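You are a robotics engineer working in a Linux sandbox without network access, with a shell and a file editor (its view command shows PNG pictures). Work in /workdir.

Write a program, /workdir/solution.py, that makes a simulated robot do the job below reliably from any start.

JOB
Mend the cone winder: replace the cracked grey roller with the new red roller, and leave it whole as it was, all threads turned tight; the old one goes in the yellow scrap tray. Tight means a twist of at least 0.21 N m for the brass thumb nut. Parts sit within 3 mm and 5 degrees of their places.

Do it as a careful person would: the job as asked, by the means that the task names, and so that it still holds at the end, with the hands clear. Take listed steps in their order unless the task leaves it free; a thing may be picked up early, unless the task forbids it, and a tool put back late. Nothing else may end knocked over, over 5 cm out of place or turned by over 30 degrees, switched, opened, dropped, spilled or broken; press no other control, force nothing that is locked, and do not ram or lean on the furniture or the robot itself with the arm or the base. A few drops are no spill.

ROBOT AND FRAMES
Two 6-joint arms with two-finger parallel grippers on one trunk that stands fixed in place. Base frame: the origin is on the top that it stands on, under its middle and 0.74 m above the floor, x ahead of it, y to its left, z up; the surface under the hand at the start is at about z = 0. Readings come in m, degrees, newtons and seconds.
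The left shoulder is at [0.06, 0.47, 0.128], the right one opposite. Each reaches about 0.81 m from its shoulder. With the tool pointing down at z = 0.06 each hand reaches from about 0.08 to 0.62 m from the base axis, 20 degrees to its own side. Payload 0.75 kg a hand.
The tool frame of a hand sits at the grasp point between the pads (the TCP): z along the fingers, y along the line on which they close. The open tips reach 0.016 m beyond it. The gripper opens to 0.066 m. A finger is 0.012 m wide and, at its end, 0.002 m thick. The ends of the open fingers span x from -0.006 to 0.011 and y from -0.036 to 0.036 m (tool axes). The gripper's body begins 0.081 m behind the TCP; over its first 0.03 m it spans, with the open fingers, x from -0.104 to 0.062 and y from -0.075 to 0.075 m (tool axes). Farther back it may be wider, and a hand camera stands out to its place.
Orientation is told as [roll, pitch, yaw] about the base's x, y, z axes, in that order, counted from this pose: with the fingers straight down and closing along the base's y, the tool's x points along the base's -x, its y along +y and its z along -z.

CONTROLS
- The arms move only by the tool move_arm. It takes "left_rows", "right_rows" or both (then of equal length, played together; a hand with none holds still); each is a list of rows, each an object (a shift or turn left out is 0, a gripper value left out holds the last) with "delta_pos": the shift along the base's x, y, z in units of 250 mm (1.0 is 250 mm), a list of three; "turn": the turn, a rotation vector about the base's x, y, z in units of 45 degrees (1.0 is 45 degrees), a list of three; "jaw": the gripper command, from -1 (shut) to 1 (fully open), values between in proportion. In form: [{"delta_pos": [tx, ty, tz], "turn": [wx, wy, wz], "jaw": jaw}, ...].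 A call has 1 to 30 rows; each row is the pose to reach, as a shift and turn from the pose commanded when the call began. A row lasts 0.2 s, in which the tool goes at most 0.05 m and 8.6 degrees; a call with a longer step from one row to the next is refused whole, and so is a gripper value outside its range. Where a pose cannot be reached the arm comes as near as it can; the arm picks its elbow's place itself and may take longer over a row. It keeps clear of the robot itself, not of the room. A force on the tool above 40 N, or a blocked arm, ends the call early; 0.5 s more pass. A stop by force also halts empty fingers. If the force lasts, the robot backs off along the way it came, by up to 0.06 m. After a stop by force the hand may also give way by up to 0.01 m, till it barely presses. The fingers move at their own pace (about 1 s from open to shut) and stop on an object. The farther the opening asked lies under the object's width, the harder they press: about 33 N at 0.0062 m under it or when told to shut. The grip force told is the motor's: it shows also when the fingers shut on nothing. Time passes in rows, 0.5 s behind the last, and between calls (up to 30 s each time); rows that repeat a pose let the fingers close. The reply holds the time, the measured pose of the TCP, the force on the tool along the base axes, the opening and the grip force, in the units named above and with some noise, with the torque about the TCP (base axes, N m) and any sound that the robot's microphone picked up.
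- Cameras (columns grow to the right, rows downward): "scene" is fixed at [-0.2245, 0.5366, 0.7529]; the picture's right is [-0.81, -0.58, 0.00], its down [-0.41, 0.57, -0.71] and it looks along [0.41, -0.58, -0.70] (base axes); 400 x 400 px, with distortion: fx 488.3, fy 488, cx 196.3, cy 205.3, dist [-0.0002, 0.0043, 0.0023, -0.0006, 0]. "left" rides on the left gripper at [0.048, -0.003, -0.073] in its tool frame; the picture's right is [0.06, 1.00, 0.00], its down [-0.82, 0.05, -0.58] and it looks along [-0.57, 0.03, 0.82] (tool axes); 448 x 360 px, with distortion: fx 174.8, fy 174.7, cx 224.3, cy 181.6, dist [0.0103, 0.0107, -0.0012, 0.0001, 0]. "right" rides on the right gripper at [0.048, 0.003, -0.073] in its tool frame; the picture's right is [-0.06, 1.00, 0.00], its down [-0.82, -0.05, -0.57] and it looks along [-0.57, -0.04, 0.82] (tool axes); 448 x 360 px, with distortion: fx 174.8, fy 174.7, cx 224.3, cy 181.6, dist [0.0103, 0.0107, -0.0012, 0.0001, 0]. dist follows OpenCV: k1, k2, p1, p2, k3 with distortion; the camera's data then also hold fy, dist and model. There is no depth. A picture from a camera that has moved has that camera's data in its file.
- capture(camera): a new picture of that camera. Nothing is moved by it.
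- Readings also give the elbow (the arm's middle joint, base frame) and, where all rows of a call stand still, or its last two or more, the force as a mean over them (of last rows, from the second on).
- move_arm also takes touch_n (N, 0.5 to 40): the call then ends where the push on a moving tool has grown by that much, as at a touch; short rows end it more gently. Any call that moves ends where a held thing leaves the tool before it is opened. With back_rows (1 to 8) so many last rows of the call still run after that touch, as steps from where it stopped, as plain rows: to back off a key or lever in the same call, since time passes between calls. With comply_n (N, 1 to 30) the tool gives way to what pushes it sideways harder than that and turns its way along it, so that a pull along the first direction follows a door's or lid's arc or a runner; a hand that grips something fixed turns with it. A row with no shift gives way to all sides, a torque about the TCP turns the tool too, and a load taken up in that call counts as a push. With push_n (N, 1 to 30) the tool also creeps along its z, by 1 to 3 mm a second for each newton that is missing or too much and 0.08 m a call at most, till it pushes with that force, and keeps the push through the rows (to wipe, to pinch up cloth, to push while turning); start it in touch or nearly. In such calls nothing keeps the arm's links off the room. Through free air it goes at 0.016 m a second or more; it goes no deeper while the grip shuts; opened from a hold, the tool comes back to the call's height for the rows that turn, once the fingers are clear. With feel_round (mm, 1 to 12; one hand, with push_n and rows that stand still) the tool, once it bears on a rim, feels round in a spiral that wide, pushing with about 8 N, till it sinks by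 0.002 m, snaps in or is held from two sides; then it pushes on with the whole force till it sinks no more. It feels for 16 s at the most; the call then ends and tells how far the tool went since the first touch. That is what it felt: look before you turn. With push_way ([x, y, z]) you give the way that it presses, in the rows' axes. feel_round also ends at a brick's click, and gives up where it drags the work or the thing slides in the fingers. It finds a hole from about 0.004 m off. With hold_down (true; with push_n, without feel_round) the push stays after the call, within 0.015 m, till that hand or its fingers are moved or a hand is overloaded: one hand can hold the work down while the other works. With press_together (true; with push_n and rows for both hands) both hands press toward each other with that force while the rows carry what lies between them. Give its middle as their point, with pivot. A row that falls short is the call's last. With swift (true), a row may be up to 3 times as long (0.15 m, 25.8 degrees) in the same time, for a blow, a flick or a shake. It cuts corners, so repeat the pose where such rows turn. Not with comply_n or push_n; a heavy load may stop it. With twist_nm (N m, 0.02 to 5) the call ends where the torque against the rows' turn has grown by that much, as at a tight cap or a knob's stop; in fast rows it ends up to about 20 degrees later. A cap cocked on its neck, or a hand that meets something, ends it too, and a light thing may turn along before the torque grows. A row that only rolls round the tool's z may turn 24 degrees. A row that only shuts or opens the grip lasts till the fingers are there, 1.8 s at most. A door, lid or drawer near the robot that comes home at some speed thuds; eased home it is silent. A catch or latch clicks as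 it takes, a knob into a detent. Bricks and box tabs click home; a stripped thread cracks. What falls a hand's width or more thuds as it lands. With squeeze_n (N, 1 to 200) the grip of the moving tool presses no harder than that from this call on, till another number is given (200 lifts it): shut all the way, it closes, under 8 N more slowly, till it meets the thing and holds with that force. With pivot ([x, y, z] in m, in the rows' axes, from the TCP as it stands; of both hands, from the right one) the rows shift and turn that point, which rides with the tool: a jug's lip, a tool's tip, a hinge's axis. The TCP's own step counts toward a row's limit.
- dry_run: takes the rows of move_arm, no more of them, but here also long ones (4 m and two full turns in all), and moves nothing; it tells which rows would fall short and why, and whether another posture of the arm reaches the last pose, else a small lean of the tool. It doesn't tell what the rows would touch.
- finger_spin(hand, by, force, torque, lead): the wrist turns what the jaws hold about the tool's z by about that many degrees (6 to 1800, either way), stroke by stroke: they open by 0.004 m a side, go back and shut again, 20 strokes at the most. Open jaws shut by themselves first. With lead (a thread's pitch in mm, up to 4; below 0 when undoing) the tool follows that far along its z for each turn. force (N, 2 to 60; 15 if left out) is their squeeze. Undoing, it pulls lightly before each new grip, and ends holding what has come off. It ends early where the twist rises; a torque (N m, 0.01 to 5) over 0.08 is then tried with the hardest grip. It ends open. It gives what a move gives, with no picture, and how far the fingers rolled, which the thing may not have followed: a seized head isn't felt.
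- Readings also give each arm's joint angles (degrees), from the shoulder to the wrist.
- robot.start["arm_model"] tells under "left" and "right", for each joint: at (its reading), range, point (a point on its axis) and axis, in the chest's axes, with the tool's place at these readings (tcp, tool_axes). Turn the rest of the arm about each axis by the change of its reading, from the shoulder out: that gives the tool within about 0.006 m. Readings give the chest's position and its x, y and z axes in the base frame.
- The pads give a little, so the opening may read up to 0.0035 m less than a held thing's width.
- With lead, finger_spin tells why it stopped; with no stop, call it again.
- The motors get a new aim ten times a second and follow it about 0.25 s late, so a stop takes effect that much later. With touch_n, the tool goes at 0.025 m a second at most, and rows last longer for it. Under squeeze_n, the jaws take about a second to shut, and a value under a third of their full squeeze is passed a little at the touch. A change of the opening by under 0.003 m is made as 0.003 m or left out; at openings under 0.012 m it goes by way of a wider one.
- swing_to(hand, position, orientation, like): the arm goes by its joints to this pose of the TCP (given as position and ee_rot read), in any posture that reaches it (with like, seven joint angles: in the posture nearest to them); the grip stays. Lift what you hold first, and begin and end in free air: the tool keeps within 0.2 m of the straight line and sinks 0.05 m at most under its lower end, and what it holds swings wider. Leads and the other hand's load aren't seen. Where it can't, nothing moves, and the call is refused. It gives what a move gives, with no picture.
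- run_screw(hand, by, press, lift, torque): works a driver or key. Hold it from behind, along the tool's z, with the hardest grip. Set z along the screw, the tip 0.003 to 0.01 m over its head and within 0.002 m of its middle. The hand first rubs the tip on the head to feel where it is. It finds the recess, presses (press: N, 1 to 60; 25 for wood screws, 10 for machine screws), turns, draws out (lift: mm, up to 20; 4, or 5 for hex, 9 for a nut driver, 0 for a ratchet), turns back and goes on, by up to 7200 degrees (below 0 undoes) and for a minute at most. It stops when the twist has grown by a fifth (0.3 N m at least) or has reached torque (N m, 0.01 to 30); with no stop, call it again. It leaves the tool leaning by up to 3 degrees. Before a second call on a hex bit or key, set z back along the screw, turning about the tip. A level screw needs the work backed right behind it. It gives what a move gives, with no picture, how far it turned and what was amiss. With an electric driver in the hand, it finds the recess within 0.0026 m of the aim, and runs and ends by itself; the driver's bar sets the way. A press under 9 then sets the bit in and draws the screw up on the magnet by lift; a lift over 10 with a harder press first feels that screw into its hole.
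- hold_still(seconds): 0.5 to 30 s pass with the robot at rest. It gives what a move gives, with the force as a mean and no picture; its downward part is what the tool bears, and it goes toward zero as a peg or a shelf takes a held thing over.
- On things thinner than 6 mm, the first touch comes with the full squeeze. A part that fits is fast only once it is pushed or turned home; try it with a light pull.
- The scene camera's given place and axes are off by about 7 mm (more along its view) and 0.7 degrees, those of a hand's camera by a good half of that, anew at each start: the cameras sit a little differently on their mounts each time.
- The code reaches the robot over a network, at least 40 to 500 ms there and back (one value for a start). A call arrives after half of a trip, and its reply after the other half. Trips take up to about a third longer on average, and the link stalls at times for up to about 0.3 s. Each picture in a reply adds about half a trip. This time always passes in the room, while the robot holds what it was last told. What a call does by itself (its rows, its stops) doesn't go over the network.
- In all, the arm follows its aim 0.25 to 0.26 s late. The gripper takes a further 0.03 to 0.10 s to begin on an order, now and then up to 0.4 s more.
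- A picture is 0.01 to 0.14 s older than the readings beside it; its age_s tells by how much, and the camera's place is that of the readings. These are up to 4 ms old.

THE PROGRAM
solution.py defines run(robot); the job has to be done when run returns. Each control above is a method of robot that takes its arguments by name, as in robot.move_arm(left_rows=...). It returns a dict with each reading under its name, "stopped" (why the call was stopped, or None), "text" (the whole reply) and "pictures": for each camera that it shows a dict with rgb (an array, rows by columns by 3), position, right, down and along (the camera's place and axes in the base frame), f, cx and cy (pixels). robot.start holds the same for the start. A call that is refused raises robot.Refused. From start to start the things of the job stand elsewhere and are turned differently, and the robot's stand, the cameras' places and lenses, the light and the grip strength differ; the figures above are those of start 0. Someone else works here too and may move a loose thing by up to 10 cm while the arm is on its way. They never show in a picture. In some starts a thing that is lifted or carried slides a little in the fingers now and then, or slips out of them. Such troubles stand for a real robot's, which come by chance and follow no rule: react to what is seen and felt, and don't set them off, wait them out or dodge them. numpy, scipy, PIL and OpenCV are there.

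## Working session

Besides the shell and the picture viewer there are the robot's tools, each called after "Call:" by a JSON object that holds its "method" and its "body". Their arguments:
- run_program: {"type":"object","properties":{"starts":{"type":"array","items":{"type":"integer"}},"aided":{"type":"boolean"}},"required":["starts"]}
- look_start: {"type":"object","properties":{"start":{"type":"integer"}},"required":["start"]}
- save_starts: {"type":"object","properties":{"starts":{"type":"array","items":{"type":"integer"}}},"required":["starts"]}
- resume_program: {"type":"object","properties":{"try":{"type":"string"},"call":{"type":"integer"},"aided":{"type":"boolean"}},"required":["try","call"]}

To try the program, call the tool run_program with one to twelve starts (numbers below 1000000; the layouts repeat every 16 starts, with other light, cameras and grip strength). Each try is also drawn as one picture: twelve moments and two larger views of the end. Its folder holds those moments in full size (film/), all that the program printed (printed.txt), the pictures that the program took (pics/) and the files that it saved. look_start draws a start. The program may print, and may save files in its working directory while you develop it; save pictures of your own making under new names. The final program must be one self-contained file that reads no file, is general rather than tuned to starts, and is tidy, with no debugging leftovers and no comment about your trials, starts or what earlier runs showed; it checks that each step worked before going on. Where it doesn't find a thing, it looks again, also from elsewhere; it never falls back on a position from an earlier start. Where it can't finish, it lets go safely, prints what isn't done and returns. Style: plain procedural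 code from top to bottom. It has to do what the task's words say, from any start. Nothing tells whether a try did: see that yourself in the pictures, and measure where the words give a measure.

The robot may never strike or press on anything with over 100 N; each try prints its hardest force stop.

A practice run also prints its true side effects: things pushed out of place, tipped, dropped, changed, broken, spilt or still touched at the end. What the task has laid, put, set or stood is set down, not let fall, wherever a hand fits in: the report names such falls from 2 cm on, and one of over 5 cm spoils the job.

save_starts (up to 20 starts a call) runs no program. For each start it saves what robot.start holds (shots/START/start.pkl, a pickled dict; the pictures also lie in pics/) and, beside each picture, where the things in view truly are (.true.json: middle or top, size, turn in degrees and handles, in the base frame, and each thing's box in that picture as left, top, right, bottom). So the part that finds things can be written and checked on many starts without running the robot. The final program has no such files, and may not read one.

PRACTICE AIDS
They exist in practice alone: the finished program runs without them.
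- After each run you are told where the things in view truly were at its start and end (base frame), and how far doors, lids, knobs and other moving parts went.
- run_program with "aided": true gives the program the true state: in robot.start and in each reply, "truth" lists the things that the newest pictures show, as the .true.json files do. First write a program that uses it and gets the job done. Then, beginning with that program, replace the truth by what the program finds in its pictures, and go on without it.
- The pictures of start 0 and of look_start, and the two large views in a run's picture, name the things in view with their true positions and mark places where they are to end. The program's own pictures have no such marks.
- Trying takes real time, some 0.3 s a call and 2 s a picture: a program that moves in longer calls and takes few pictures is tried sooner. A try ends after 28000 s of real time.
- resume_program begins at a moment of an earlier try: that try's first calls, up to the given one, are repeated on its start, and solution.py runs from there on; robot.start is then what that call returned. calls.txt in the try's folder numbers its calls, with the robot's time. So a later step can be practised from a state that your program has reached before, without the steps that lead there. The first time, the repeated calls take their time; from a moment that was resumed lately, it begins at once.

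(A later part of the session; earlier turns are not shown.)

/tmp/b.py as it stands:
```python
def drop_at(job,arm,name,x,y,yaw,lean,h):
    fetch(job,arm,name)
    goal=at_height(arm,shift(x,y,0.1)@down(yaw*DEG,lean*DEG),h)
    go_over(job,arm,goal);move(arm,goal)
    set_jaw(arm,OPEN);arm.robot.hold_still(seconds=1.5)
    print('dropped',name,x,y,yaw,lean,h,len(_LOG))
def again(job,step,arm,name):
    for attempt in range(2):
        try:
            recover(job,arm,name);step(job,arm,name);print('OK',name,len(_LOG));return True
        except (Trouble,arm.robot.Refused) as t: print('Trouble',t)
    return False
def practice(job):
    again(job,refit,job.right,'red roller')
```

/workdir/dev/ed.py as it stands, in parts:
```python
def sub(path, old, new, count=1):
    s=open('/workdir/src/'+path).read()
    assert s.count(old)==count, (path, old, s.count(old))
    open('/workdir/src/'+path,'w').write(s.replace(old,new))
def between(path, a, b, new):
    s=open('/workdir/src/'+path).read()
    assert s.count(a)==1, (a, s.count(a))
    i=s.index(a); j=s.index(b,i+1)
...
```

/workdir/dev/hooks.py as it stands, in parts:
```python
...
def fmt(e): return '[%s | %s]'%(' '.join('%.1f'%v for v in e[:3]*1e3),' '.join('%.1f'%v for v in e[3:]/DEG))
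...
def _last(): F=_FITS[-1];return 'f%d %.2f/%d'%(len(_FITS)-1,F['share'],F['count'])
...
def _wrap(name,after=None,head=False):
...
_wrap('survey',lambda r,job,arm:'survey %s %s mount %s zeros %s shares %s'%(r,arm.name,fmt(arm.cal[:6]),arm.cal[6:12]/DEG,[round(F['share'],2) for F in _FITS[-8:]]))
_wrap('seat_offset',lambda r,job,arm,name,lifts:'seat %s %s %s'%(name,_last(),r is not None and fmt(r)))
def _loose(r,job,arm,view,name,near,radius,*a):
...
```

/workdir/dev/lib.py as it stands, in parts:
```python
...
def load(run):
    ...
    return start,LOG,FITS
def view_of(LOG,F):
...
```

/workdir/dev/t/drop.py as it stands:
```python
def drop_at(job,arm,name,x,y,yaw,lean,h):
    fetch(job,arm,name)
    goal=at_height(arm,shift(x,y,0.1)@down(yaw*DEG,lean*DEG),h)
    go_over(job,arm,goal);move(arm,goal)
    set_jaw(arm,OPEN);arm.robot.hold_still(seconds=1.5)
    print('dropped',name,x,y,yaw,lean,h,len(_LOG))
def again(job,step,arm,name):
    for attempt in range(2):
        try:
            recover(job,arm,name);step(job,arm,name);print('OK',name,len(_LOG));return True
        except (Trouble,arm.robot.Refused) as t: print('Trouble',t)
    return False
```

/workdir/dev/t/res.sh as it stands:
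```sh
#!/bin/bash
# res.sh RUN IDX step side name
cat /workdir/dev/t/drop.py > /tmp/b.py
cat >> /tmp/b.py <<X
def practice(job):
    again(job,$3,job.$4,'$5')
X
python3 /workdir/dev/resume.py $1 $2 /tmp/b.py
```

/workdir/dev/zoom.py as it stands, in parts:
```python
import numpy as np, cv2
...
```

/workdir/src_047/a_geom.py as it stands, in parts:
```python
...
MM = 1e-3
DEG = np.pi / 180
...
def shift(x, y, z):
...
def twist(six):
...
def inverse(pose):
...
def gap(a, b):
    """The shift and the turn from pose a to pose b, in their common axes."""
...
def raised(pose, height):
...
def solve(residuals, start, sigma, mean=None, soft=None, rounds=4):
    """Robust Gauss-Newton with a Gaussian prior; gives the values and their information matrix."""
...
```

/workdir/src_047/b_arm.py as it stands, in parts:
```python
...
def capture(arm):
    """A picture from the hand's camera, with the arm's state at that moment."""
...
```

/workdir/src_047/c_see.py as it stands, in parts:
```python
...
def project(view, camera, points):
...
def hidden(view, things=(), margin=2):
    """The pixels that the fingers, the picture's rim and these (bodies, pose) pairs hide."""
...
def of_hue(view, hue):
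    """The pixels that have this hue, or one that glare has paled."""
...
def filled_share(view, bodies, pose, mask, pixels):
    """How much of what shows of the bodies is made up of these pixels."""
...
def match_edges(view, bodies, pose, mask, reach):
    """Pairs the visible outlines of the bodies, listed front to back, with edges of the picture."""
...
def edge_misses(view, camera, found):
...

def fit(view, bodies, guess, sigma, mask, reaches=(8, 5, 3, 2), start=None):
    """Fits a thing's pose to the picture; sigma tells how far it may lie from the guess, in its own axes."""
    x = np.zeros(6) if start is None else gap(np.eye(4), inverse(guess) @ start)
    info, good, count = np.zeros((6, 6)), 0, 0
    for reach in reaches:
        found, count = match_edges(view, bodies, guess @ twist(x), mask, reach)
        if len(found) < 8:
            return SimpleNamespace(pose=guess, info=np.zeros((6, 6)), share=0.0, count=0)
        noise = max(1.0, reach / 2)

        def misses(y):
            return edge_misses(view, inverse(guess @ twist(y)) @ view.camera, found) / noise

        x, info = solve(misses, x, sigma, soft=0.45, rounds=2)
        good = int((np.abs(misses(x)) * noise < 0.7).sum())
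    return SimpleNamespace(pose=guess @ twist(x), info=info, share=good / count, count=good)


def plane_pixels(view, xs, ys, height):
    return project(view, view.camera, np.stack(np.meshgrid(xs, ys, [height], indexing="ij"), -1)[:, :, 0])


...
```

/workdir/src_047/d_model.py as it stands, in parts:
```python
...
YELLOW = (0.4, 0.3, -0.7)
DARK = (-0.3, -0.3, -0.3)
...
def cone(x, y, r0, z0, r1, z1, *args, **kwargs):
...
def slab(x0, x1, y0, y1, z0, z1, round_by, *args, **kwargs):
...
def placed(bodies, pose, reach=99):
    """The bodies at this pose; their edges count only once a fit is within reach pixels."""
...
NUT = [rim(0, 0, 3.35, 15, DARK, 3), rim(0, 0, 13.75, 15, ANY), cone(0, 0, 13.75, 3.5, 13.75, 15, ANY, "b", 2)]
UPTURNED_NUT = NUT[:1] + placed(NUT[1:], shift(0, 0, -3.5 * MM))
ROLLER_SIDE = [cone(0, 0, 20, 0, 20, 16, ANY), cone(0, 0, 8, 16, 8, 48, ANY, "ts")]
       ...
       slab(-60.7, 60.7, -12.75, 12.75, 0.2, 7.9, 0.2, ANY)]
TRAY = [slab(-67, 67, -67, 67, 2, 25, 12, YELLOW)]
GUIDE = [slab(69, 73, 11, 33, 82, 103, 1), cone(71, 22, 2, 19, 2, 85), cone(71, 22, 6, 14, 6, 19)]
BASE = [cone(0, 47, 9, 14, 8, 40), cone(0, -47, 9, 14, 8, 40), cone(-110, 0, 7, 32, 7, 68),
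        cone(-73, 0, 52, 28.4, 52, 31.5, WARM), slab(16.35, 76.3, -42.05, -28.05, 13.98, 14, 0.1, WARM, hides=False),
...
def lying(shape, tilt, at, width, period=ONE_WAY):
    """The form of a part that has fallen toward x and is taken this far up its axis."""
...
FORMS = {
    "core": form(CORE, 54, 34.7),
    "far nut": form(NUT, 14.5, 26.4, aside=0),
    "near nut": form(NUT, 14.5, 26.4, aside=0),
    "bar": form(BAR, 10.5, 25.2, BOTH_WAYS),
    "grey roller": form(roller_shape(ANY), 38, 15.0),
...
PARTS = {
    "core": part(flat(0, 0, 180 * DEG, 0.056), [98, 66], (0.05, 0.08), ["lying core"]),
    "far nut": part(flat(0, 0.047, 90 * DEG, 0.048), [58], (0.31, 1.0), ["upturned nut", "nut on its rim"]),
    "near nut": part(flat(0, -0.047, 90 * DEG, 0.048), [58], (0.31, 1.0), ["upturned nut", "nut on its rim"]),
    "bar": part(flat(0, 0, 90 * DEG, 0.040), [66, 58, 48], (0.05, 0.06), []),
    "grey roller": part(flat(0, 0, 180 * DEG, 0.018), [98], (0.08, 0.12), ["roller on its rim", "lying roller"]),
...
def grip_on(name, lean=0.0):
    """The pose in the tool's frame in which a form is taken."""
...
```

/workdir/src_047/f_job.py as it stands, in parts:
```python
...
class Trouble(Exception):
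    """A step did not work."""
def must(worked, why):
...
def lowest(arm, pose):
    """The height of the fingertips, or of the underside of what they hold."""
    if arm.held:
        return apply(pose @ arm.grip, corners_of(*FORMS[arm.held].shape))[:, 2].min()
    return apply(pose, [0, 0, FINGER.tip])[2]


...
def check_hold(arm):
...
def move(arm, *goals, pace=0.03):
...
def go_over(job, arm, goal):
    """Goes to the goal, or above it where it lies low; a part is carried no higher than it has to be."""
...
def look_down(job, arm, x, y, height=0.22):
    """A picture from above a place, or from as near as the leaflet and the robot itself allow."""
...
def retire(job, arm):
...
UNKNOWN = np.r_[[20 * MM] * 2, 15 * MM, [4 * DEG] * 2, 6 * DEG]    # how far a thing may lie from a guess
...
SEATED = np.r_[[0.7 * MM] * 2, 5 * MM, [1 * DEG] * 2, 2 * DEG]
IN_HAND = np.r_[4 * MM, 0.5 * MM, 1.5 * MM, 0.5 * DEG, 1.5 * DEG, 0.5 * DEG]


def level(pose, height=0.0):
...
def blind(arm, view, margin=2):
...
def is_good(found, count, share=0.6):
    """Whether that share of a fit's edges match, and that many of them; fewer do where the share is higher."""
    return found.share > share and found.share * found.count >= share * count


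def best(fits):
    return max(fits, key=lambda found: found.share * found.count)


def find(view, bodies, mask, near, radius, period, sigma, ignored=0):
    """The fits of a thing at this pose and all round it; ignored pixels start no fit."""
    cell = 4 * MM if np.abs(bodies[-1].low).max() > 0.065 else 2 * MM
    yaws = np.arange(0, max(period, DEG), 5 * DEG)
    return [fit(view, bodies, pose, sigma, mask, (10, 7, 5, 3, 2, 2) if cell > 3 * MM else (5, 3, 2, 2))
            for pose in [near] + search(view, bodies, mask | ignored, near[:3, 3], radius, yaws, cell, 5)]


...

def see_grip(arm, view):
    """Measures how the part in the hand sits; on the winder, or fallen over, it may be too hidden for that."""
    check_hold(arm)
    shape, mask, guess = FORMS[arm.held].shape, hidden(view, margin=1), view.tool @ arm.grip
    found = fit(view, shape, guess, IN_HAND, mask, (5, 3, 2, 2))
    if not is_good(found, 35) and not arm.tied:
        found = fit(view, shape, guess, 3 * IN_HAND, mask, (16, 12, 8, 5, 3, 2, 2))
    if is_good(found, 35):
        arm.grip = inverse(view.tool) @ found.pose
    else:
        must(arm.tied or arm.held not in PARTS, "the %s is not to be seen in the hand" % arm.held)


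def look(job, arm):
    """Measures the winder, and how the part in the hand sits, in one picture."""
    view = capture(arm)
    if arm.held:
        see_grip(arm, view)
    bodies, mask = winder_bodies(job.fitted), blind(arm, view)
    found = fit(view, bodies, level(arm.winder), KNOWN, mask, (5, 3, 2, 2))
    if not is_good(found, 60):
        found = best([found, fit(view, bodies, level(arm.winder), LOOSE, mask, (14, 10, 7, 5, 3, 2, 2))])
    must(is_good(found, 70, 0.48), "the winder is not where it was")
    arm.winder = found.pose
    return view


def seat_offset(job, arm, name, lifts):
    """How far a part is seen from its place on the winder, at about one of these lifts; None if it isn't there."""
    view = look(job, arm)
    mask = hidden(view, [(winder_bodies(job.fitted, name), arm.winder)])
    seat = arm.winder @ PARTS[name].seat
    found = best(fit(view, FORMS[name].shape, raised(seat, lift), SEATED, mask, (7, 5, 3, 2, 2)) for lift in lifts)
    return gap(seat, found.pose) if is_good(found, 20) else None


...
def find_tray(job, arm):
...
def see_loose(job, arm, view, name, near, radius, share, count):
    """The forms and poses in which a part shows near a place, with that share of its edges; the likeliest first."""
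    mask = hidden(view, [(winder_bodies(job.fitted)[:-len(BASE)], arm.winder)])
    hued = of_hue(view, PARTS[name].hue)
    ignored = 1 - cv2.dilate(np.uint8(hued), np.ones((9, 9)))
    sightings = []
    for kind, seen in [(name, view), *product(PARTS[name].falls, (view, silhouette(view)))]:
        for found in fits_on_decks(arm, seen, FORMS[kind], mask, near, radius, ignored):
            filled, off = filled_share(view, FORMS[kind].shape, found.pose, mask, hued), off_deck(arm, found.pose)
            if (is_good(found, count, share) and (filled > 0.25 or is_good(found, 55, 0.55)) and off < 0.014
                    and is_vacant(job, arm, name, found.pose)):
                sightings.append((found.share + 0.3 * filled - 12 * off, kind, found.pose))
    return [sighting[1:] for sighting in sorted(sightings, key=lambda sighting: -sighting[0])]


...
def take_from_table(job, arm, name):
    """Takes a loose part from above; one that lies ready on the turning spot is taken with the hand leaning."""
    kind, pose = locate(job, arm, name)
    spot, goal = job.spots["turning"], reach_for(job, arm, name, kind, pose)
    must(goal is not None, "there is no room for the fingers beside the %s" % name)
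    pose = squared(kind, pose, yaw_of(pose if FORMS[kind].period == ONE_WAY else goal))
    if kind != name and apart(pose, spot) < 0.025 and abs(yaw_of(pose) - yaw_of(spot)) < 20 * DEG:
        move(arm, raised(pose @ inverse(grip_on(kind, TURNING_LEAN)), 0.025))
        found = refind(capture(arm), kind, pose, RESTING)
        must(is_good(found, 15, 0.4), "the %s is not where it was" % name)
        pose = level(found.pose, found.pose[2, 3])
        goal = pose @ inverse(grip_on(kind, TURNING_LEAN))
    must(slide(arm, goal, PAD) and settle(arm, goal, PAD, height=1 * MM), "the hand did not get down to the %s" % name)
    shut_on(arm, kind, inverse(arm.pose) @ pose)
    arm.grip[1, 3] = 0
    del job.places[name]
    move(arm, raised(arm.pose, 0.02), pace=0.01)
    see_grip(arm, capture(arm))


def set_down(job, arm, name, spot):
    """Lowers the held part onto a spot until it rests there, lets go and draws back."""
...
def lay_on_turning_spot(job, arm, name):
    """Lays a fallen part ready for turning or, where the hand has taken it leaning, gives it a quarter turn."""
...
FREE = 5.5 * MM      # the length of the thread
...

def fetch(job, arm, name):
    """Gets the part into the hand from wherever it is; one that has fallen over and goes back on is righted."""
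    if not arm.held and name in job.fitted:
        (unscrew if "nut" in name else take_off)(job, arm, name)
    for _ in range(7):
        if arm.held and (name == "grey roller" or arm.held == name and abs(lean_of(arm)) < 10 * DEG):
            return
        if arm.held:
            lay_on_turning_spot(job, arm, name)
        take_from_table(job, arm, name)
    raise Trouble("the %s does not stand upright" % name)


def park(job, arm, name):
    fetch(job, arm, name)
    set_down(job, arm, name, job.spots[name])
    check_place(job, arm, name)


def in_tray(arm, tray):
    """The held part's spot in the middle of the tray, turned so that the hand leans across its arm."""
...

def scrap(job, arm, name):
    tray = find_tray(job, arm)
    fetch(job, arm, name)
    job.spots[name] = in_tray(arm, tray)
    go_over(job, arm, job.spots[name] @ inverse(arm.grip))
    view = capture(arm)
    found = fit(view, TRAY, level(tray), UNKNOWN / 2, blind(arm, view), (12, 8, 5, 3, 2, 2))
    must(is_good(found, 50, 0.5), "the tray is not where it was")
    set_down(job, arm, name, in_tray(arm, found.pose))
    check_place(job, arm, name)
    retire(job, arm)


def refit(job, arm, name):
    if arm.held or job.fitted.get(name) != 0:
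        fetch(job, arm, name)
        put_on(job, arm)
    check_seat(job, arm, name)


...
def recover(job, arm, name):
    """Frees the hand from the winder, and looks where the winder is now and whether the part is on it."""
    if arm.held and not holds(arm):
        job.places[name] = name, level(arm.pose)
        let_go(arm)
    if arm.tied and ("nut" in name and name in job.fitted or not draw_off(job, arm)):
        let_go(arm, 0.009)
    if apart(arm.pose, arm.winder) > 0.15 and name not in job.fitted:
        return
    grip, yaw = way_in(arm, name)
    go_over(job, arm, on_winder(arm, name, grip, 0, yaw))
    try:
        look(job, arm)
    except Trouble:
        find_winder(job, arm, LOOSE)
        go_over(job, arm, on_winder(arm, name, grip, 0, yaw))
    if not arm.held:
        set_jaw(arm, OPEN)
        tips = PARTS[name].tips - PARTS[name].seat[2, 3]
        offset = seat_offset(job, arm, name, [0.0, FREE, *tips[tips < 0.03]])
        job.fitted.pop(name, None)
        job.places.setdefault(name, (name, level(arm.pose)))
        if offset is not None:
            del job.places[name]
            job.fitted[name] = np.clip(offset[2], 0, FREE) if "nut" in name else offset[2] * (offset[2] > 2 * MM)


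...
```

```bash
cd /workdir && cat > dev/grip1.py <<'X'
exec(open('/workdir/dev/lib.py').read())
import os
SH=np.r_[10*MM,2*MM,6*MM,0.5*DEG,1.5*DEG,0.5*DEG]
AS=np.r_[10*MM,6*MM,5*MM,8*DEG,12*DEG,2*DEG]
names={3:['core','far nut'],4:['bar','grey roller','red roller']}
res=[]
for run in sorted(os.listdir('runs')):
    if int(run[:3])<35 or not os.path.exists('runs/%s/log.pkl'%run): continue
    st,LOG,FS=load(run)
    for k,F in enumerate(FS):
        if F['call'] and np.allclose(F['sigma'],IN_HAND) and F['nb']>=3 and F['share']<0.78:
            w=F['width']
            kind='core' if w>0.031 else ('bar' if F['nb']==4 else 'far nut') if w>0.02 else 'grey roller'
            if len(FORMS[kind].shape)!=F['nb'] or F['guess'][2,2]<0.7: continue
            v=view_of(LOG,F);m=hidden(v,margin=1);sh=FORMS[kind].shape
            fs=[fit(v,sh,F['guess'],s,m,r) for s,r in ((IN_HAND,(5,3,2,2)),(SH,(16,12,8,5,3,2,2)),(AS,(16,12,8,5,3,2,2)))]
            z=F['guess'][2,3]
            g=lambda f:'%.2f/%d %s'%(f.share,f.count,np.round(gap(inverse(v.tool)@F['guess'],inverse(v.tool)@f.pose)/np.r_[[MM]*3,[DEG]*3]).astype(int))
            sc=[f.share*f.count for f in fs]
            res.append((max(sc)/max(sc[0],1),'%s %d %s z%d | %s'%(run,F['call'],kind,z*1e3,' | '.join(map(g,fs)))))
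res.sort(reverse=True);print(len(res))
for r,s in res[:45]: print('%.2f'%r,s)
X
python3 dev/grip1.py
```

```text
202
38.03 048_start18 75 core z20 | 0.07/10 [0 0 1 0 0 0] | 0.31/48 [ 1  5 -1 -1  0  0] | 0.51/74 [ 1  5  1 -5 -3  0]
35.75 048_start18 79 core z19 | 0.05/8 [ 0  0  0  0 -1  0] | 0.29/45 [ 1  5 -2 -1  0  0] | 0.50/72 [ 1  5  0 -5 -3  0]
33.79 048_start18 83 core z21 | 0.06/9 [0 0 0 0 0 0] | 0.30/46 [ 1  5 -1 -1 -1  0] | 0.48/70 [ 1  5  0 -5 -4  0]
32.39 048_start18 87 core z22 | 0.06/9 [0 0 0 0 0 0] | 0.29/45 [ 1  5 -2  0  0  0] | 0.47/69 [ 1  5  0 -5 -4  0]
15.53 048_start18 91 core z21 | 0.05/7 [0 0 0 0 0 0] | 0.28/44 [ 1  5 -2 -1  0  0] | 0.31/50 [ 1  5  1 -2  4  0]
13.58 046_start3 439 far nut z20 | 0.23/19 [ 3  0 -1  0 -2  0] | 0.30/26 [ 6  1 -4  0 -1  0] | 0.88/67 [ -4   0   4   5 -24   0]
10.98 045_start8 47 core z109 | 0.26/38 [-2  1  1  0 -2  0] | 0.84/128 [-2  1 -4  0  0  0] | 0.84/128 [-2  1 -4  0  0  0]
10.02 048_start18 71 core z20 | 0.11/16 [0 1 1 0 0 0] | 0.32/51 [ 2  5 -4 -1 -1  0] | 0.33/53 [ 2  5 -4 -1 -1  0]
7.39 045_start8 39 core z53 | 0.33/49 [-2  0  1  0 -2  0] | 0.88/134 [-1  1 -4  0  0  0] | 0.88/135 [-1  1 -4  0  0  0]
4.41 046_start3 434 far nut z27 | 0.33/28 [ 3  0 -1  0 -1  0] | 0.40/35 [ 6  1 -4  0 -2  0] | 0.72/57 [ -4   0   5   5 -23   0]
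4.37 043_start22 652 bar z61 | 0.28/73 [ 0  0  2  0 -2  1] | 0.41/106 [-2  0  5  0 -4 -1] | 0.59/150 [  9   0   0  -2 -16  -1]
3.84 043_start22 666 bar z62 | 0.26/71 [-1  0  2  0 -3  0] | 0.31/82 [-3  0  2  0 -5  0] | 0.53/135 [ 11   0   0  -3 -17  -1]
3.19 045_start8 519 grey roller z108 | 0.55/44 [3 0 0 0 2 0] | 0.96/80 [2 1 5 0 0 0] | 0.96/80 [2 1 5 0 0 0]
2.88 048_start20 553 grey roller z19 | 0.32/29 [ 1  0 -1  0  1  0] | 0.54/50 [2 0 0 0 0 0] | 0.54/50 [2 0 0 0 0 0]
2.56 043_start22 668 bar z60 | 0.35/86 [ 0 -1  1  0 -2  1] | 0.35/92 [-3 -1  4  0 -2  1] | 0.55/140 [ 10  -1   0   4 -17   0]
2.49 043_start22 681 bar z67 | 0.33/89 [-1  0  3  0 -3  0] | 0.32/84 [-2 -1  4  0 -4  0] | 0.54/137 [ 11   0  -1   1 -17  -1]
2.43 048_start25 1285 far nut z12 | 0.64/43 [-1  0  0  0  1  0] | 0.65/43 [-1  0  0  0  1  0] | 1.00/67 [ 4  0 -5  1  9  0]
2.42 043_start22 671 bar z65 | 0.36/94 [ 0 -1  1  0 -3  1] | 0.36/93 [-3 -1  3  0 -3  1] | 0.58/140 [ 16  -1   1   3 -18  -1]
2.18 043_start22 683 bar z62 | 0.53/142 [-1  0  1  0 -6 -1] | 0.52/141 [-1  0  0  0 -6 -1] | 0.77/211 [ -1   0  -3   0 -11  -1]
2.16 045_start8 1145 core z67 | 0.57/78 [-1  0 -1  0 -3  0] | 0.85/113 [-4  0  0  0 -4  0] | 0.29/41 [-5  0  6  0  2  0]
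1.64 043_start22 656 bar z71 | 0.41/108 [-1  0  4  0 -3 -1] | 0.50/131 [-2  1  5  0 -4 -1] | 0.55/131 [ 16   0   2  -3 -16  -1]
1.41 048_start25 1292 far nut z63 | 0.72/48 [ 1  0 -1  0  1  0] | 0.76/50 [ 1  0 -1  0  2  0] | 0.85/57 [ 4  0 -3  1  7  0]
1.33 037_start2 278 far nut z13 | 0.69/37 [-2  0  1  0  0  0] | 0.72/38 [-2 -1  2  0  0  0] | 0.75/45 [-3 -1  2  0 -1  0]
1.27 048_start25 1302 far nut z54 | 0.68/45 [ 1  0 -1  0  1  0] | 0.76/51 [ 2  0 -2  0  2  0] | 0.62/39 [  2   0  -6   1 -14   0]
1.22 044_start22 622 bar z107 | 0.63/154 [0 0 1 0 1 0] | 0.62/152 [0 0 1 0 1 0] | 0.70/171 [0 0 1 2 1 0]
1.18 048_start25 1308 far nut z55 | 0.76/51 [ 1  0 -1  0  2  0] | 0.80/53 [ 1  0 -2  0  2  0] | 0.83/55 [ 2  0 -2  0  4  0]
1.17 044_start22 721 bar z68 | 0.65/159 [ 0  0 -1  0 -1  0] | 0.67/164 [ 0  0 -1  0 -1  0] | 0.70/172 [ 0  0 -1 -5 -1  0]
1.16 044_start22 623 bar z106 | 0.64/156 [0 0 0 0 0 0] | 0.64/156 [0 0 0 0 0 0] | 0.69/169 [0 0 0 3 0 0]
1.14 044_start22 642 bar z106 | 0.63/154 [0 0 1 0 1 0] | 0.66/162 [0 0 1 0 1 0] | 0.67/165 [0 0 1 0 1 0]
1.14 044_start22 659 bar z60 | 0.67/165 [0 0 0 0 0 0] | 0.67/165 [0 0 0 0 0 0] | 0.72/176 [ 0  0  0 -3 -1  0]
1.13 044_start22 632 bar z60 | 0.69/170 [0 0 0 0 0 0] | 0.69/170 [0 0 0 0 0 0] | 0.73/181 [ 0  0  0 -4 -1  0]
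1.13 042_start22 690 bar z71 | 0.65/164 [ 0  0 -1  0 -1  0] | 0.65/165 [ 0  0 -1  0 -1  0] | 0.69/174 [ 0  0 -1 -4 -1  0]
1.12 044_start22 688 bar z106 | 0.67/164 [0 0 0 0 0 0] | 0.67/164 [0 0 0 0 0 0] | 0.71/175 [0 0 0 4 0 0]
1.12 037_start1 509 bar z40 | 0.63/145 [0 0 1 0 0 0] | 0.66/150 [0 0 1 0 0 0] | 0.67/153 [ 0  0  1  2 -1  0]
1.12 042_start22 611 bar z69 | 0.66/164 [ 0  0 -1  0 -1  0] | 0.66/164 [ 0  0 -1  0 -1  0] | 0.70/173 [ 0  0 -1 -4 -1  0]
1.12 044_start22 689 bar z106 | 0.67/164 [0 0 0 0 0 0] | 0.67/165 [0 0 0 0 0 0] | 0.70/174 [0 0 0 3 0 0]
1.12 045_start8 424 far nut z66 | 0.75/53 [0 0 0 0 0 0] | 0.77/55 [0 0 0 0 0 0] | 0.79/56 [0 0 0 0 0 0]
1.12 042_start22 802 bar z60 | 0.69/177 [0 0 0 0 0 0] | 0.70/178 [0 0 0 0 0 0] | 0.73/187 [ 0  1  0 -6  0  0]
1.11 043_start22 619 bar z48 | 0.69/170 [ 0  0 -1  0 -2  0] | 0.69/171 [ 0  0 -1  0 -2  0] | 0.72/179 [ 0  0 -1 -4 -2  0]
1.11 044_start22 629 bar z70 | 0.62/152 [ 0  0 -1  0 -1  0] | 0.63/155 [ 0  0 -1  0 -1  0] | 0.65/160 [ 0  0 -1 -4  0  0]
1.11 042_start31 636 bar z69 | 0.67/152 [0 0 0 0 0 0] | 0.68/156 [0 0 0 0 0 0] | 0.70/160 [ 0  0  0 -2  0  0]
1.11 044_start22 614 bar z60 | 0.71/175 [0 0 0 0 0 0] | 0.70/174 [0 0 0 0 0 0] | 0.74/184 [ 0  0  0 -5  0  0]
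1.10 044_start22 610 bar z70 | 0.62/153 [ 0  0 -1  0 -1  0] | 0.63/155 [ 0  0 -1  0 -1  0] | 0.65/160 [ 0  0 -1 -4 -1  0]
1.10 037_start1 791 bar z53 | 0.76/174 [0 0 0 0 0 0] | 0.75/173 [0 0 0 0 0 0] | 0.79/182 [0 0 0 2 0 0]
1.10 035_start14 487 grey roller z19 | 0.54/58 [ 3  0 -1  0  0  0] | 0.53/57 [ 3  0 -1  0  0  0] | 0.56/61 [2 0 0 0 0 0]
```

```bash
cd /workdir && python3 - <<'X'
s=open('dev/grip1.py').read()
s=s.replace("            z=F['guess'][2,3]\n","""            z=F['guess'][2,3];up=shift(0,0,FORMS[kind].hold)
            for sg in (np.r_[6*MM,1*MM,6*MM,8*DEG,12*DEG,1*DEG],):
                f=fit(v,placed(sh,inverse(up)),F['guess']@up,sg,m,(16,12,8,5,3,3,2,2));f.pose=f.pose@inverse(up);fs.append(f)
""").replace("res[:45]","res[:26]")
open('dev/grip2.py','w').write(s)
X
python3 dev/grip2.py
```

```text
202
125.45 048_start18 83 core z21 | 0.06/9 [0 0 0 0 0 0] | 0.30/46 [ 1  5 -1 -1 -1  0] | 0.48/70 [ 1  5  0 -5 -4  0] | 0.94/133 [ 1  5  1 -7  2  0]
123.57 048_start18 75 core z20 | 0.07/10 [0 0 1 0 0 0] | 0.31/48 [ 1  5 -1 -1  0  0] | 0.51/74 [ 1  5  1 -5 -3  0] | 0.94/132 [ 1  5  0 -7  2  0]
118.02 048_start18 91 core z21 | 0.05/7 [0 0 0 0 0 0] | 0.28/44 [ 1  5 -2 -1  0  0] | 0.31/50 [ 1  5  1 -2  4  0] | 0.91/129 [ 1  5  0 -7  2  0]
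118.02 048_start18 87 core z22 | 0.06/9 [0 0 0 0 0 0] | 0.29/45 [ 1  5 -2  0  0  0] | 0.47/69 [ 1  5  0 -5 -4  0] | 0.91/129 [ 1  5  1 -7  2  0]
68.14 048_start18 71 core z20 | 0.11/16 [0 1 1 0 0 0] | 0.32/51 [ 2  5 -4 -1 -1  0] | 0.33/53 [ 2  5 -4 -1 -1  0] | 0.92/128 [ 1  5  0 -7  2  0]
38.29 048_start18 79 core z19 | 0.05/8 [ 0  0  0  0 -1  0] | 0.29/45 [ 1  5 -2 -1  0  0] | 0.50/72 [ 1  5  0 -5 -3  0] | 0.52/74 [ 1  5  1 -5 -3  0]
13.58 046_start3 439 far nut z20 | 0.23/19 [ 3  0 -1  0 -2  0] | 0.30/26 [ 6  1 -4  0 -1  0] | 0.88/67 [ -4   0   4   5 -24   0] | 0.88/67 [ -4   0   4   5 -24   0]
10.98 045_start8 47 core z109 | 0.26/38 [-2  1  1  0 -2  0] | 0.84/128 [-2  1 -4  0  0  0] | 0.84/128 [-2  1 -4  0  0  0] | 0.84/128 [-2  1 -4  0  0  0]
7.39 045_start8 39 core z53 | 0.33/49 [-2  0  1  0 -2  0] | 0.88/134 [-1  1 -4  0  0  0] | 0.88/135 [-1  1 -4  0  0  0] | 0.88/134 [-1  1 -4  0  0  0]
6.47 043_start22 668 bar z60 | 0.35/86 [ 0 -1  1  0 -2  1] | 0.35/92 [-3 -1  4  0 -2  1] | 0.55/140 [ 10  -1   0   4 -17   0] | 0.85/231 [ -1   0  -3  -1 -16  -1]
6.32 043_start22 681 bar z67 | 0.33/89 [-1  0  3  0 -3  0] | 0.32/84 [-2 -1  4  0 -4  0] | 0.54/137 [ 11   0  -1   1 -17  -1] | 0.83/225 [ -1   0  -3   0 -16  -1]
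4.95 046_start3 434 far nut z27 | 0.33/28 [ 3  0 -1  0 -1  0] | 0.40/35 [ 6  1 -4  0 -2  0] | 0.72/57 [ -4   0   5   5 -23   0] | 0.77/60 [ -4   0   5   5 -24  -1]
4.37 043_start22 652 bar z61 | 0.28/73 [ 0  0  2  0 -2  1] | 0.41/106 [-2  0  5  0 -4 -1] | 0.59/150 [  9   0   0  -2 -16  -1] | 0.57/146 [  9   0   0   0 -16   0]
3.87 043_start22 666 bar z62 | 0.26/71 [-1  0  2  0 -3  0] | 0.31/82 [-3  0  2  0 -5  0] | 0.53/135 [ 11   0   0  -3 -17  -1] | 0.54/135 [  9   0   0   0 -16   0]
3.19 045_start8 519 grey roller z108 | 0.55/44 [3 0 0 0 2 0] | 0.96/80 [2 1 5 0 0 0] | 0.96/80 [2 1 5 0 0 0] | 0.96/80 [2 1 5 0 0 0]
2.91 048_start20 553 grey roller z19 | 0.32/29 [ 1  0 -1  0  1  0] | 0.54/50 [2 0 0 0 0 0] | 0.54/50 [2 0 0 0 0 0] | 0.54/50 [2 0 0 0 0 0]
2.43 048_start25 1285 far nut z12 | 0.64/43 [-1  0  0  0  1  0] | 0.65/43 [-1  0  0  0  1  0] | 1.00/67 [ 4  0 -5  1  9  0] | 1.00/67 [ 4  0 -5  1  9  0]
2.42 043_start22 671 bar z65 | 0.36/94 [ 0 -1  1  0 -3  1] | 0.36/93 [-3 -1  3  0 -3  1] | 0.58/140 [ 16  -1   1   3 -18  -1] | 0.57/142 [ 10  -1   0   3 -18  -1]
2.33 043_start22 683 bar z62 | 0.53/142 [-1  0  1  0 -6 -1] | 0.52/141 [-1  0  0  0 -6 -1] | 0.77/211 [ -1   0  -3   0 -11  -1] | 0.80/218 [ -1   0  -3   0 -11  -1]
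2.16 045_start8 1145 core z67 | 0.57/78 [-1  0 -1  0 -3  0] | 0.85/113 [-4  0  0  0 -4  0] | 0.29/41 [-5  0  6  0  2  0] | 0.28/40 [-5  0  6  0  2  0]
1.64 043_start22 656 bar z71 | 0.41/108 [-1  0  4  0 -3 -1] | 0.50/131 [-2  1  5  0 -4 -1] | 0.55/131 [ 16   0   2  -3 -16  -1] | 0.51/129 [  8   0   0   0 -15   0]
1.63 048_start25 1302 far nut z54 | 0.68/45 [ 1  0 -1  0  1  0] | 0.76/51 [ 2  0 -2  0  2  0] | 0.62/39 [  2   0  -6   1 -14   0] | 0.88/57 [ 4  0 -3  1  6  0]
1.41 048_start25 1292 far nut z63 | 0.72/48 [ 1  0 -1  0  1  0] | 0.76/50 [ 1  0 -1  0  2  0] | 0.85/57 [ 4  0 -3  1  7  0] | 0.85/57 [ 4  0 -4  1  7  0]
1.33 037_start2 278 far nut z13 | 0.69/37 [-2  0  1  0  0  0] | 0.72/38 [-2 -1  2  0  0  0] | 0.75/45 [-3 -1  2  0 -1  0] | 0.75/45 [-3 -1  2  0 -1  0]
1.22 044_start22 622 bar z107 | 0.63/154 [0 0 1 0 1 0] | 0.62/152 [0 0 1 0 1 0] | 0.70/171 [0 0 1 2 1 0] | 0.67/165 [0 0 1 1 1 0]
1.20 044_start22 721 bar z68 | 0.65/159 [ 0  0 -1  0 -1  0] | 0.67/164 [ 0  0 -1  0 -1  0] | 0.70/172 [ 0  0 -1 -5 -1  0] | 0.71/174 [ 0  0 -1 -4 -1  0]
```

```bash
cd /workdir && grep -n "start=" src/*.py; cat > /tmp/e.py <<'X'
exec(open('/workdir/dev/ed.py').read())
between('c_see.py','def fit(view','def plane_pixels','''def fit(view, bodies, guess, sigma, mask, reaches, pivot=0.0):
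    """Fits a thing's pose to the picture; sigma tells how far it may shift and turn about a point up its own axis."""
    def pose_at(y):
        return guess @ shift(0, 0, pivot) @ twist(y) @ shift(0, 0, -pivot)

    x, info, good, count = np.zeros(6), np.zeros((6, 6)), 0, 0
    for reach in reaches:
        found, count = match_edges(view, bodies, pose_at(x), mask, reach)
        if len(found) < 8:
            return SimpleNamespace(pose=guess, info=np.zeros((6, 6)), share=0.0, count=0)
        noise = max(1.0, reach / 2)

        def misses(y):
            return edge_misses(view, inverse(pose_at(y)) @ view.camera, found) / noise

        x, info = solve(misses, x, sigma, soft=0.45, rounds=2)
        good = int((np.abs(misses(x)) * noise < 0.7).sum())
    return SimpleNamespace(pose=pose_at(x), info=info, share=good / count, count=good)


''')
sub('d_model.py','''UPTURNED_NUT = NUT[:1] + placed(NUT[1:], shift(0, 0, -3.5 * MM))''','''UPTURNED_NUT = [NUT[0], cone(0, 0, 8, 11.5, 8, 15, DARK, "b", 3)] + placed(NUT[1:], shift(0, 0, -3.5 * MM))''')
sub('d_model.py','''TRAY = [slab(-67, 67, -67, 67, 2, 25, 12, YELLOW)]
''','''TRAY = [slab(-67, 67, -67, 67, 2, 25, 12, YELLOW)]
TRAY_INSIDE = [slab(-55, 55, -55, 55, 14, 15, 8)]
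''')
sub('f_job.py','''IN_HAND = np.r_[4 * MM, 0.5 * MM, 1.5 * MM, 0.5 * DEG, 1.5 * DEG, 0.5 * DEG]
''','''CAUGHT = np.r_[[2.5 * MM] * 2, 5 * MM, [8 * DEG] * 3]
IN_HAND = np.r_[4 * MM, 0.5 * MM, 1.5 * MM, 0.5 * DEG, 1.5 * DEG, 0.5 * DEG]
SLID = np.r_[10 * MM, 2 * MM, 6 * MM, 0.5 * DEG, 1.5 * DEG, 0.5 * DEG]
ASKEW = np.r_[6 * MM, 1 * MM, 6 * MM, 8 * DEG, 12 * DEG, 1 * DEG]
''')
between('f_job.py','def best(fits)','def find(view','''def merit(found):
    return found.share * found.count


def best(fits):
    return max(fits, key=merit)


''')
sub('f_job.py','found.share * found.count >= share * count','merit(found) >= share * count')
between('f_job.py','def see_grip','def look(job','''def see_grip(arm, view):
    """Measures how the part in the hand sits; False if it isn't made out."""
    check_hold(arm)
    each, mask, guess = FORMS[arm.held], hidden(view, margin=1), view.tool @ arm.grip
    found = fit(view, each.shape, guess, IN_HAND, mask, (5, 3, 2, 2))
    if not is_good(found, 35, 0.75):
        wide = best(fit(view, each.shape, guess, sigma, mask, (16, 12, 8, 5, 3, 3, 2, 2), each.hold)
                    for sigma in (SLID, ASKEW))
        found = wide if merit(wide) > 1.3 * merit(found) else found
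    if is_good(found, 35):
        arm.grip = inverse(view.tool) @ found.pose
    return is_good(found, 35)


''')
sub('f_job.py','''    if arm.held:
        see_grip(arm, view)
    bodies''','''    if arm.held:  # on the winder it may be too hidden
        must(see_grip(arm, view) or arm.tied, "the %s is not to be seen in the hand" % arm.held)
    bodies''')
sub('f_job.py','''def seat_offset(job, arm, name, lifts):
    """How far a part is seen from its place on the winder, at about one of these lifts; None if it isn't there."""
''','''def seat_offset(job, arm, name, lifts, sigmas=(SEATED,)):
    """How far a part is seen from its place on the winder, at about one of these lifts; None if it isn't there."""
''')
sub('f_job.py','''    found = best(fit(view, FORMS[name].shape, raised(seat, lift), SEATED, mask, (7, 5, 3, 2, 2)) for lift in lifts)
''','''    found = best(fit(view, FORMS[name].shape, raised(seat, lift), sigma, mask, (7, 5, 3, 2, 2))
                 for lift, sigma in product(lifts, sigmas))
''')
sub('f_job.py','[0.0, FREE, *tips[tips < 0.03]])','[0.0, FREE, *tips[tips < 0.03]], (SEATED, CAUGHT))')
sub('f_job.py','found.share + 0.3 * filled - 12 * off, kind','found.share + 0.5 * np.log(found.count) + 0.3 * filled - 12 * off, kind')
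sub('f_job.py','''    move(arm, raised(arm.pose, 0.02), pace=0.01)
    see_grip(arm, capture(arm))
''','''    move(arm, raised(arm.pose, 0.02), pace=0.01)
''')
between('f_job.py','def fetch(job','def park(job','''def sits_upright(arm, name):
    return arm.held == name and see_grip(arm, capture(arm)) and -arm.grip[2, 2] > np.cos(10 * DEG)


def fetch(job, arm, name):
    """Gets the part into the hand from wherever it is; one that has fallen over and goes back on is righted."""
    if not arm.held and name in job.fitted:
        (unscrew if "nut" in name else take_off)(job, arm, name)
    for _ in range(7):
        if arm.held and (name == "grey roller" or sits_upright(arm, name)):
            return
        if arm.held:
            lay_on_turning_spot(job, arm, name)
        take_from_table(job, arm, name)
    raise Trouble("the %s does not stand upright" % name)


''')
between('f_job.py','def scrap(job','def refit(job','''def lies_in(job, arm, name, tray):
    """Whether the part shows in the tray, standing or lying."""
    arm.jaw = 1.0
    view = look_down(job, arm, *tray[:2, 3], 0.13)
    return filled_share(view, TRAY_INSIDE, tray, hidden(view), of_hue(view, PARTS[name].hue)) > 0.025


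def scrap(job, arm, name):
    tray = find_tray(job, arm)
    if name not in job.places or not lies_in(job, arm, name, tray):
        fetch(job, arm, name)
        job.spots[name] = in_tray(arm, tray)
        go_over(job, arm, job.spots[name] @ inverse(arm.grip))
        view = capture(arm)
        found = fit(view, TRAY, level(tray), UNKNOWN / 2, blind(arm, view), (12, 8, 5, 3, 2, 2))
        must(is_good(found, 50, 0.5), "the tray is not where it was")
        set_down(job, arm, name, in_tray(arm, found.pose))
        must(lies_in(job, arm, name, found.pose), "the %s is not in the tray" % name)
    retire(job, arm)


''')
X
python3 /tmp/e.py && python3 dev/names.py
cat > dev/tray1.py <<'X'
exec(open('/workdir/dev/lib.py').read())
import os
for run in sorted(os.listdir('runs')):
    if int(run[:3])<35 or not os.path.exists('runs/%s/log.pkl'%run): continue
    st,LOG,FS=load(run)
    T=[F for F in FS if F['nb']==1 and F['share']>0.5 and F['count']>60 and F['call'] and F['pose'][1,3]>0.15]
    if not T: continue
    tray=max(T,key=lambda F:F['count'])['pose'];out={}
    for F in FS:
        if not F['call'] or F['call'] in out or LOG[F['call']-1][1]['camera']!='left': continue
        v=view_of(LOG,F);c=project(v,v.camera,tray[:3,3])
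        if 60<c[0]<390 and 50<c[1]<310 and np.linalg.norm(v.camera[:2,3]-tray[:2,3])<0.15:
            out[F['call']]='%d:%.3f%s'%(F['call'],filled_share(v,TRAY_INSIDE,tray,hidden(v),of_hue(v,PARTS['grey roller'].hue)),'h' if F['width']<0.02 else '')
    print(run,' '.join(list(out.values())[:14]))
X
python3 dev/tray1.py
```

```text
src/c_see.py:173:def fit(view, bodies, guess, sigma, mask, reaches=(8, 5, 3, 2), start=None):
undefined set() unused set() long []
035_start12 516:0.000 543:0.123h 546:0.056h 551:0.054 554:0.055 556:0.060 559:0.058 562:0.059 577:0.050h 580:0.097h 583:0.059h 588:0.055
035_start14 474:0.000 504:0.049h 509:0.062 512:0.049 514:0.028 516:0.036 518:0.032 521:0.027 524:0.037 530:0.032 532:0.031 534:0.039 536:0.033 539:0.027
035_start15 497:0.000 529:0.089h 534:0.101 538:0.065 540:0.067 543:0.066 546:0.068 554:0.070h 558:0.119h 561:0.077h 566:0.074 570:0.071 572:0.066 575:0.063
035_start16 503:0.000 532:0.139h 535:0.061h 540:0.065 544:0.068 546:0.063 549:0.054 552:0.065 566:0.061h 570:0.107h 573:0.063h 578:0.064 582:0.069 584:0.063
037_start1 583:0.000 617:0.000 652:0.051h 655:0.069h 658:0.047h 664:0.045
037_start5 469:0.000 504:0.000 523:0.000 529:0.000 564:0.000 583:0.000 587:0.000 589:0.000 602:0.000
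039_start5 504:0.000 529:0.049 532:0.052 539:0.035 542:0.037 544:0.040 549:0.036 552:0.034 556:0.036 558:0.036 563:0.036 566:0.033 570:0.043 575:0.036
042_start22 482:0.000 509:0.063h 512:0.056h 518:0.057
042_start30 472:0.000 505:0.198h 507:0.102h 510:0.098h 517:0.073
042_start31 503:0.000 535:0.065h 538:0.061h 545:0.063
045_start10 547:0.000 575:0.062h 578:0.059h 585:0.068
045_start7 513:0.000 548:0.079h 551:0.076h 557:0.081
045_start8 492:0.000 524:0.089h 527:0.070h 530:0.068h 537:0.061
048_start20 538:0.000 571:0.203h 577:0.062 579:0.062 583:0.052 586:0.056 596:0.048h 600:0.064h 603:0.058h 610:0.060
048_start21 508:0.000 535:0.075h 538:0.075h 544:0.063
048_start25 503:0.000 534:0.000 562:0.053h 565:0.056h 572:0.051
048_start27 580:0.000 619:0.000 635:0.000 639:0.000 665:0.020 668:0.023 675:0.108 679:0.043 681:0.039 683:0.037 687:0.044 690:0.044 692:0.040 696:0.030
```

```bash
cd /workdir && sed -i 's/PARTS\[name\].hue)) > 0.025/PARTS[name].hue)) > 0.015/' src/f_job.py && for r in 048_start17 048_start18 048_start27 048_start25; do echo $r; python3 dev/resume.py $r | grep -i recover | tr '\n' ';' | cut -c1-400; echo; done; cat dev/resume.py
```

```text
048_start17
11 253 recover far nut None ['near nut', 'bar', 'grey roller'];21 496 recover near nut None ['bar', 'grey roller'];30 556 recover bar None ['bar', 'grey roller'];38 600 recover None None ['grey roller'];46 631 recover None None ['grey roller'];54 669 recover None None ['grey roller'];61 705 recover None None ['grey roller'];

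048_start18
7 52 recover core None ['far nut', 'near nut', 'bar', 'grey roller'];12 71 recover core None ['far nut', 'near nut', 'bar', 'grey roller'];15 75 recover core None ['far nut', 'near nut', 'bar', 'grey roller'];18 79 recover core None ['far nut', 'near nut', 'bar', 'grey roller'];21 83 recover core None ['far nut', 'near nut', 'bar', 'grey roller'];

048_start27
15 419 recover near nut None ['bar', 'grey roller'];25 483 recover bar None ['grey roller'];42 615 recover None grey roller [];53 675 recover None None [];63 705 recover None None [];74 750 recover None None [];85 785 recover None None [];

048_start25
11 231 recover far nut None ['near nut', 'bar', 'grey roller'];30 527 recover None grey roller ['grey roller'];63 943 recover near nut None ['red roller', 'bar', 'far nut'];98 1165 recover upturned nut None ['red roller', 'bar', 'far nut'];102 1167 recover upturned nut None ['red roller', 'bar', 'far nut'];124 1312 recover near nut None ['red roller', 'bar', 'far nut'];136 1511 recover core None [

# resume.py RUN            -> lists states
# resume.py RUN IDX body.py -> builds solution.py that thaws that state and runs body(job)
import sys,pickle,base64,subprocess,zlib
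run=sys.argv[1]
L=pickle.load(open('/workdir/runs/%s/log.pkl'%run,'rb'))
if len(sys.argv)==2:
    for i,(c,n,d) in enumerate(L[3]): print(i,c,n,d['right']['held'],d['left']['held'],list(d['fitted']))
    print('end',len(L[1]));sys.exit()
c,n,d=(len(L[1]),'end',L[4]) if sys.argv[2]=='end' else L[3][int(sys.argv[2])]
st={k:v for k,v in L[0].items()}
st['pictures']={k:{a:b for a,b in p.items() if a!='rgb'} for k,p in st['pictures'].items()}
blob=base64.b64encode(zlib.compress(pickle.dumps((d,st,c)))).decode()
body=open(sys.argv[3]).read()
open('/tmp/res.py','w').write('\n\n'+body+'''
def run(robot):
    import base64,zlib
    d,st,c=_pickle.loads(zlib.decompress(base64.b64decode(%r)))
    _J['start']=st;_LOG.extend([('skip',{},None)]*c)
    practice(_thaw(d,robot))
'''%blob)
subprocess.check_call(['./mk.sh','/tmp/res.py']);print('resume at call',c,n)
```

```bash
cd /workdir && dev/t/res.sh 048_start17 30 park right bar
```

```text
resume at call 556 recover
```

Call:
{"method": "resume_program", "body": {"try": "048_start17", "call": 556}}

```text
start 17: the program ran to its end; ended at 1036 s after 5 calls; force stops 0; side effects: none; picture: runs/049_start17/film.png
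truly, at the start (base frame, m): blue winder base middle [0.139, -0.036, 0.052], turned -95.0 degrees; crank wheel middle [0.143, 0.009, 0.043], turned -95.0 degrees; new red roller middle [0.174, -0.286, 0.03], turned -99.0 degrees; bridge bar middle [0.136, -0.064, 0.044], turned -95.0 degrees; cream winding core middle [0.136, -0.064, 0.099], turned -95.0 degrees; brass thumb nut middle [0.089, -0.06, 0.055], turned -95.0 degrees; brass thumb nut middle [0.183, -0.068, 0.055], turned -95.0 degrees; cracked grey roller middle [0.136, -0.064, 0.042], turned -95.0 degrees; scrap top [0.175, 0.286, 0.004], turned -82.0 degrees; cone winder leaflet middle [0.43, -0.048, 0.133], turned -100.0 degrees; spares board middle [0.174, -0.286, 0.003], turned -99.0 degrees; yellow scrap tray middle [0.175, 0.286, 0.013], turned -82.0 degrees
truly, at the end (base frame, m): blue winder base middle [0.138, -0.039, 0.052], turned -95.0 degrees; crank wheel middle [0.141, 0.006, 0.043], turned -95.0 degrees; new red roller middle [0.174, -0.286, 0.03], turned -99.0 degrees; bridge bar middle [0.134, -0.064, 0.067], turned -97.0 degrees; cream winding core middle [0.397, -0.555, 0.043], turned -91.0 degrees; brass thumb nut middle [0.36, -0.48, 0.008], turned -112.0 degrees; brass thumb nut middle [0.301, -0.481, 0.008], turned -113.0 degrees; cracked grey roller middle [0.135, -0.066, 0.042], turned -95.0 degrees; scrap top [0.175, 0.286, 0.004], turned -82.0 degrees; yellow scrap tray middle [0.175, 0.286, 0.013], turned -82.0 degrees; spares board middle [0.174, -0.286, 0.003], turned -99.0 degrees; blue towel middle [0.29, 0.516, 0.026], its own corners [[0.234, 0.43, 0.009], [0.267, 0.485, 0.001], [0.325, 0.6, 0.001], [0.23, 0.48, 0.014]], 16% lying open; cone winder leaflet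 middle [0.43, -0.048, 0.133], turned -100.0 degrees
EXC TypeError('<lambda>() takes 5 positional arguments but 6 were given') [('run', 1815), ('run', 1713), ('practice', 1707), ('again', 1703), ('recover', 1634)]
cpu 0.3 calls 561 pics 2
```

```bash
cd /workdir && sed -i "s/lambda r,job,arm,name,lifts:'seat/lambda r,job,arm,name,*a:'seat/" dev/hooks.py && cat >> dev/hooks.py <<'X'
_wrap('see_grip',lambda r,arm,view:'grip %s %s %s'%(r,_last(),fmt(gap(np.eye(4),inverse(grip_on(arm.held))@arm.grip))) if not r or _FITS[-1]['sigma'] is not IN_HAND or _STATES[-1][1] in('close_in',) else None)
_wrap('lies_in',lambda r,*a:'in tray %s'%r)
X
sed -i "/_wrap('take_from_table',lambda/d" dev/hooks.py && dev/t/res.sh 048_start17 30 park right bar
```

```text
resume at call 556 recover
```

Call:
{"method": "resume_program", "body": {"try": "048_start17", "call": 556}}

```text
start 17: the program ran to its end; ended at 1150 s after 75 calls; force stops 0; side effects: none; picture: runs/050_start17/film.png
truly, at the start (base frame, m): blue winder base middle [0.139, -0.036, 0.052], turned -95.0 degrees; crank wheel middle [0.143, 0.009, 0.043], turned -95.0 degrees; new red roller middle [0.174, -0.286, 0.03], turned -99.0 degrees; bridge bar middle [0.136, -0.064, 0.044], turned -95.0 degrees; cream winding core middle [0.136, -0.064, 0.099], turned -95.0 degrees; brass thumb nut middle [0.089, -0.06, 0.055], turned -95.0 degrees; brass thumb nut middle [0.183, -0.068, 0.055], turned -95.0 degrees; cracked grey roller middle [0.136, -0.064, 0.042], turned -95.0 degrees; scrap top [0.175, 0.286, 0.004], turned -82.0 degrees; cone winder leaflet middle [0.43, -0.048, 0.133], turned -100.0 degrees; spares board middle [0.174, -0.286, 0.003], turned -99.0 degrees; yellow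 scrap tray middle [0.175, 0.286, 0.013], turned -82.0 degrees
truly, at the end (base frame, m): blue winder base middle [0.138, -0.039, 0.052], turned -95.0 degrees; crank wheel middle [0.141, 0.006, 0.043], turned -95.0 degrees; new red roller middle [0.174, -0.286, 0.03], turned -99.0 degrees; bridge bar middle [0.304, -0.622, 0.004], turned -90.0 degrees; cream winding core middle [0.397, -0.555, 0.043], turned -91.0 degrees; brass thumb nut middle [0.36, -0.48, 0.008], turned -112.0 degrees; brass thumb nut middle [0.301, -0.481, 0.008], turned -113.0 degrees; cracked grey roller middle [0.135, -0.066, 0.042], turned -89.0 degrees; scrap top [0.175, 0.286, 0.004], turned -82.0 degrees; yellow scrap tray middle [0.175, 0.286, 0.013], turned -82.0 degrees; blue towel middle [0.29, 0.516, 0.026], its own corners [[0.234, 0.43, 0.009], [0.267, 0.485, 0.001], [0.325, 0.6, 0.001], [0.23, 0.48, 0.014]], 16% lying open; spares board middle [0.174, -0.286, 0.003], turned -99.0 degrees
OK bar 631
cpu 2.8 calls 631 pics 14
```

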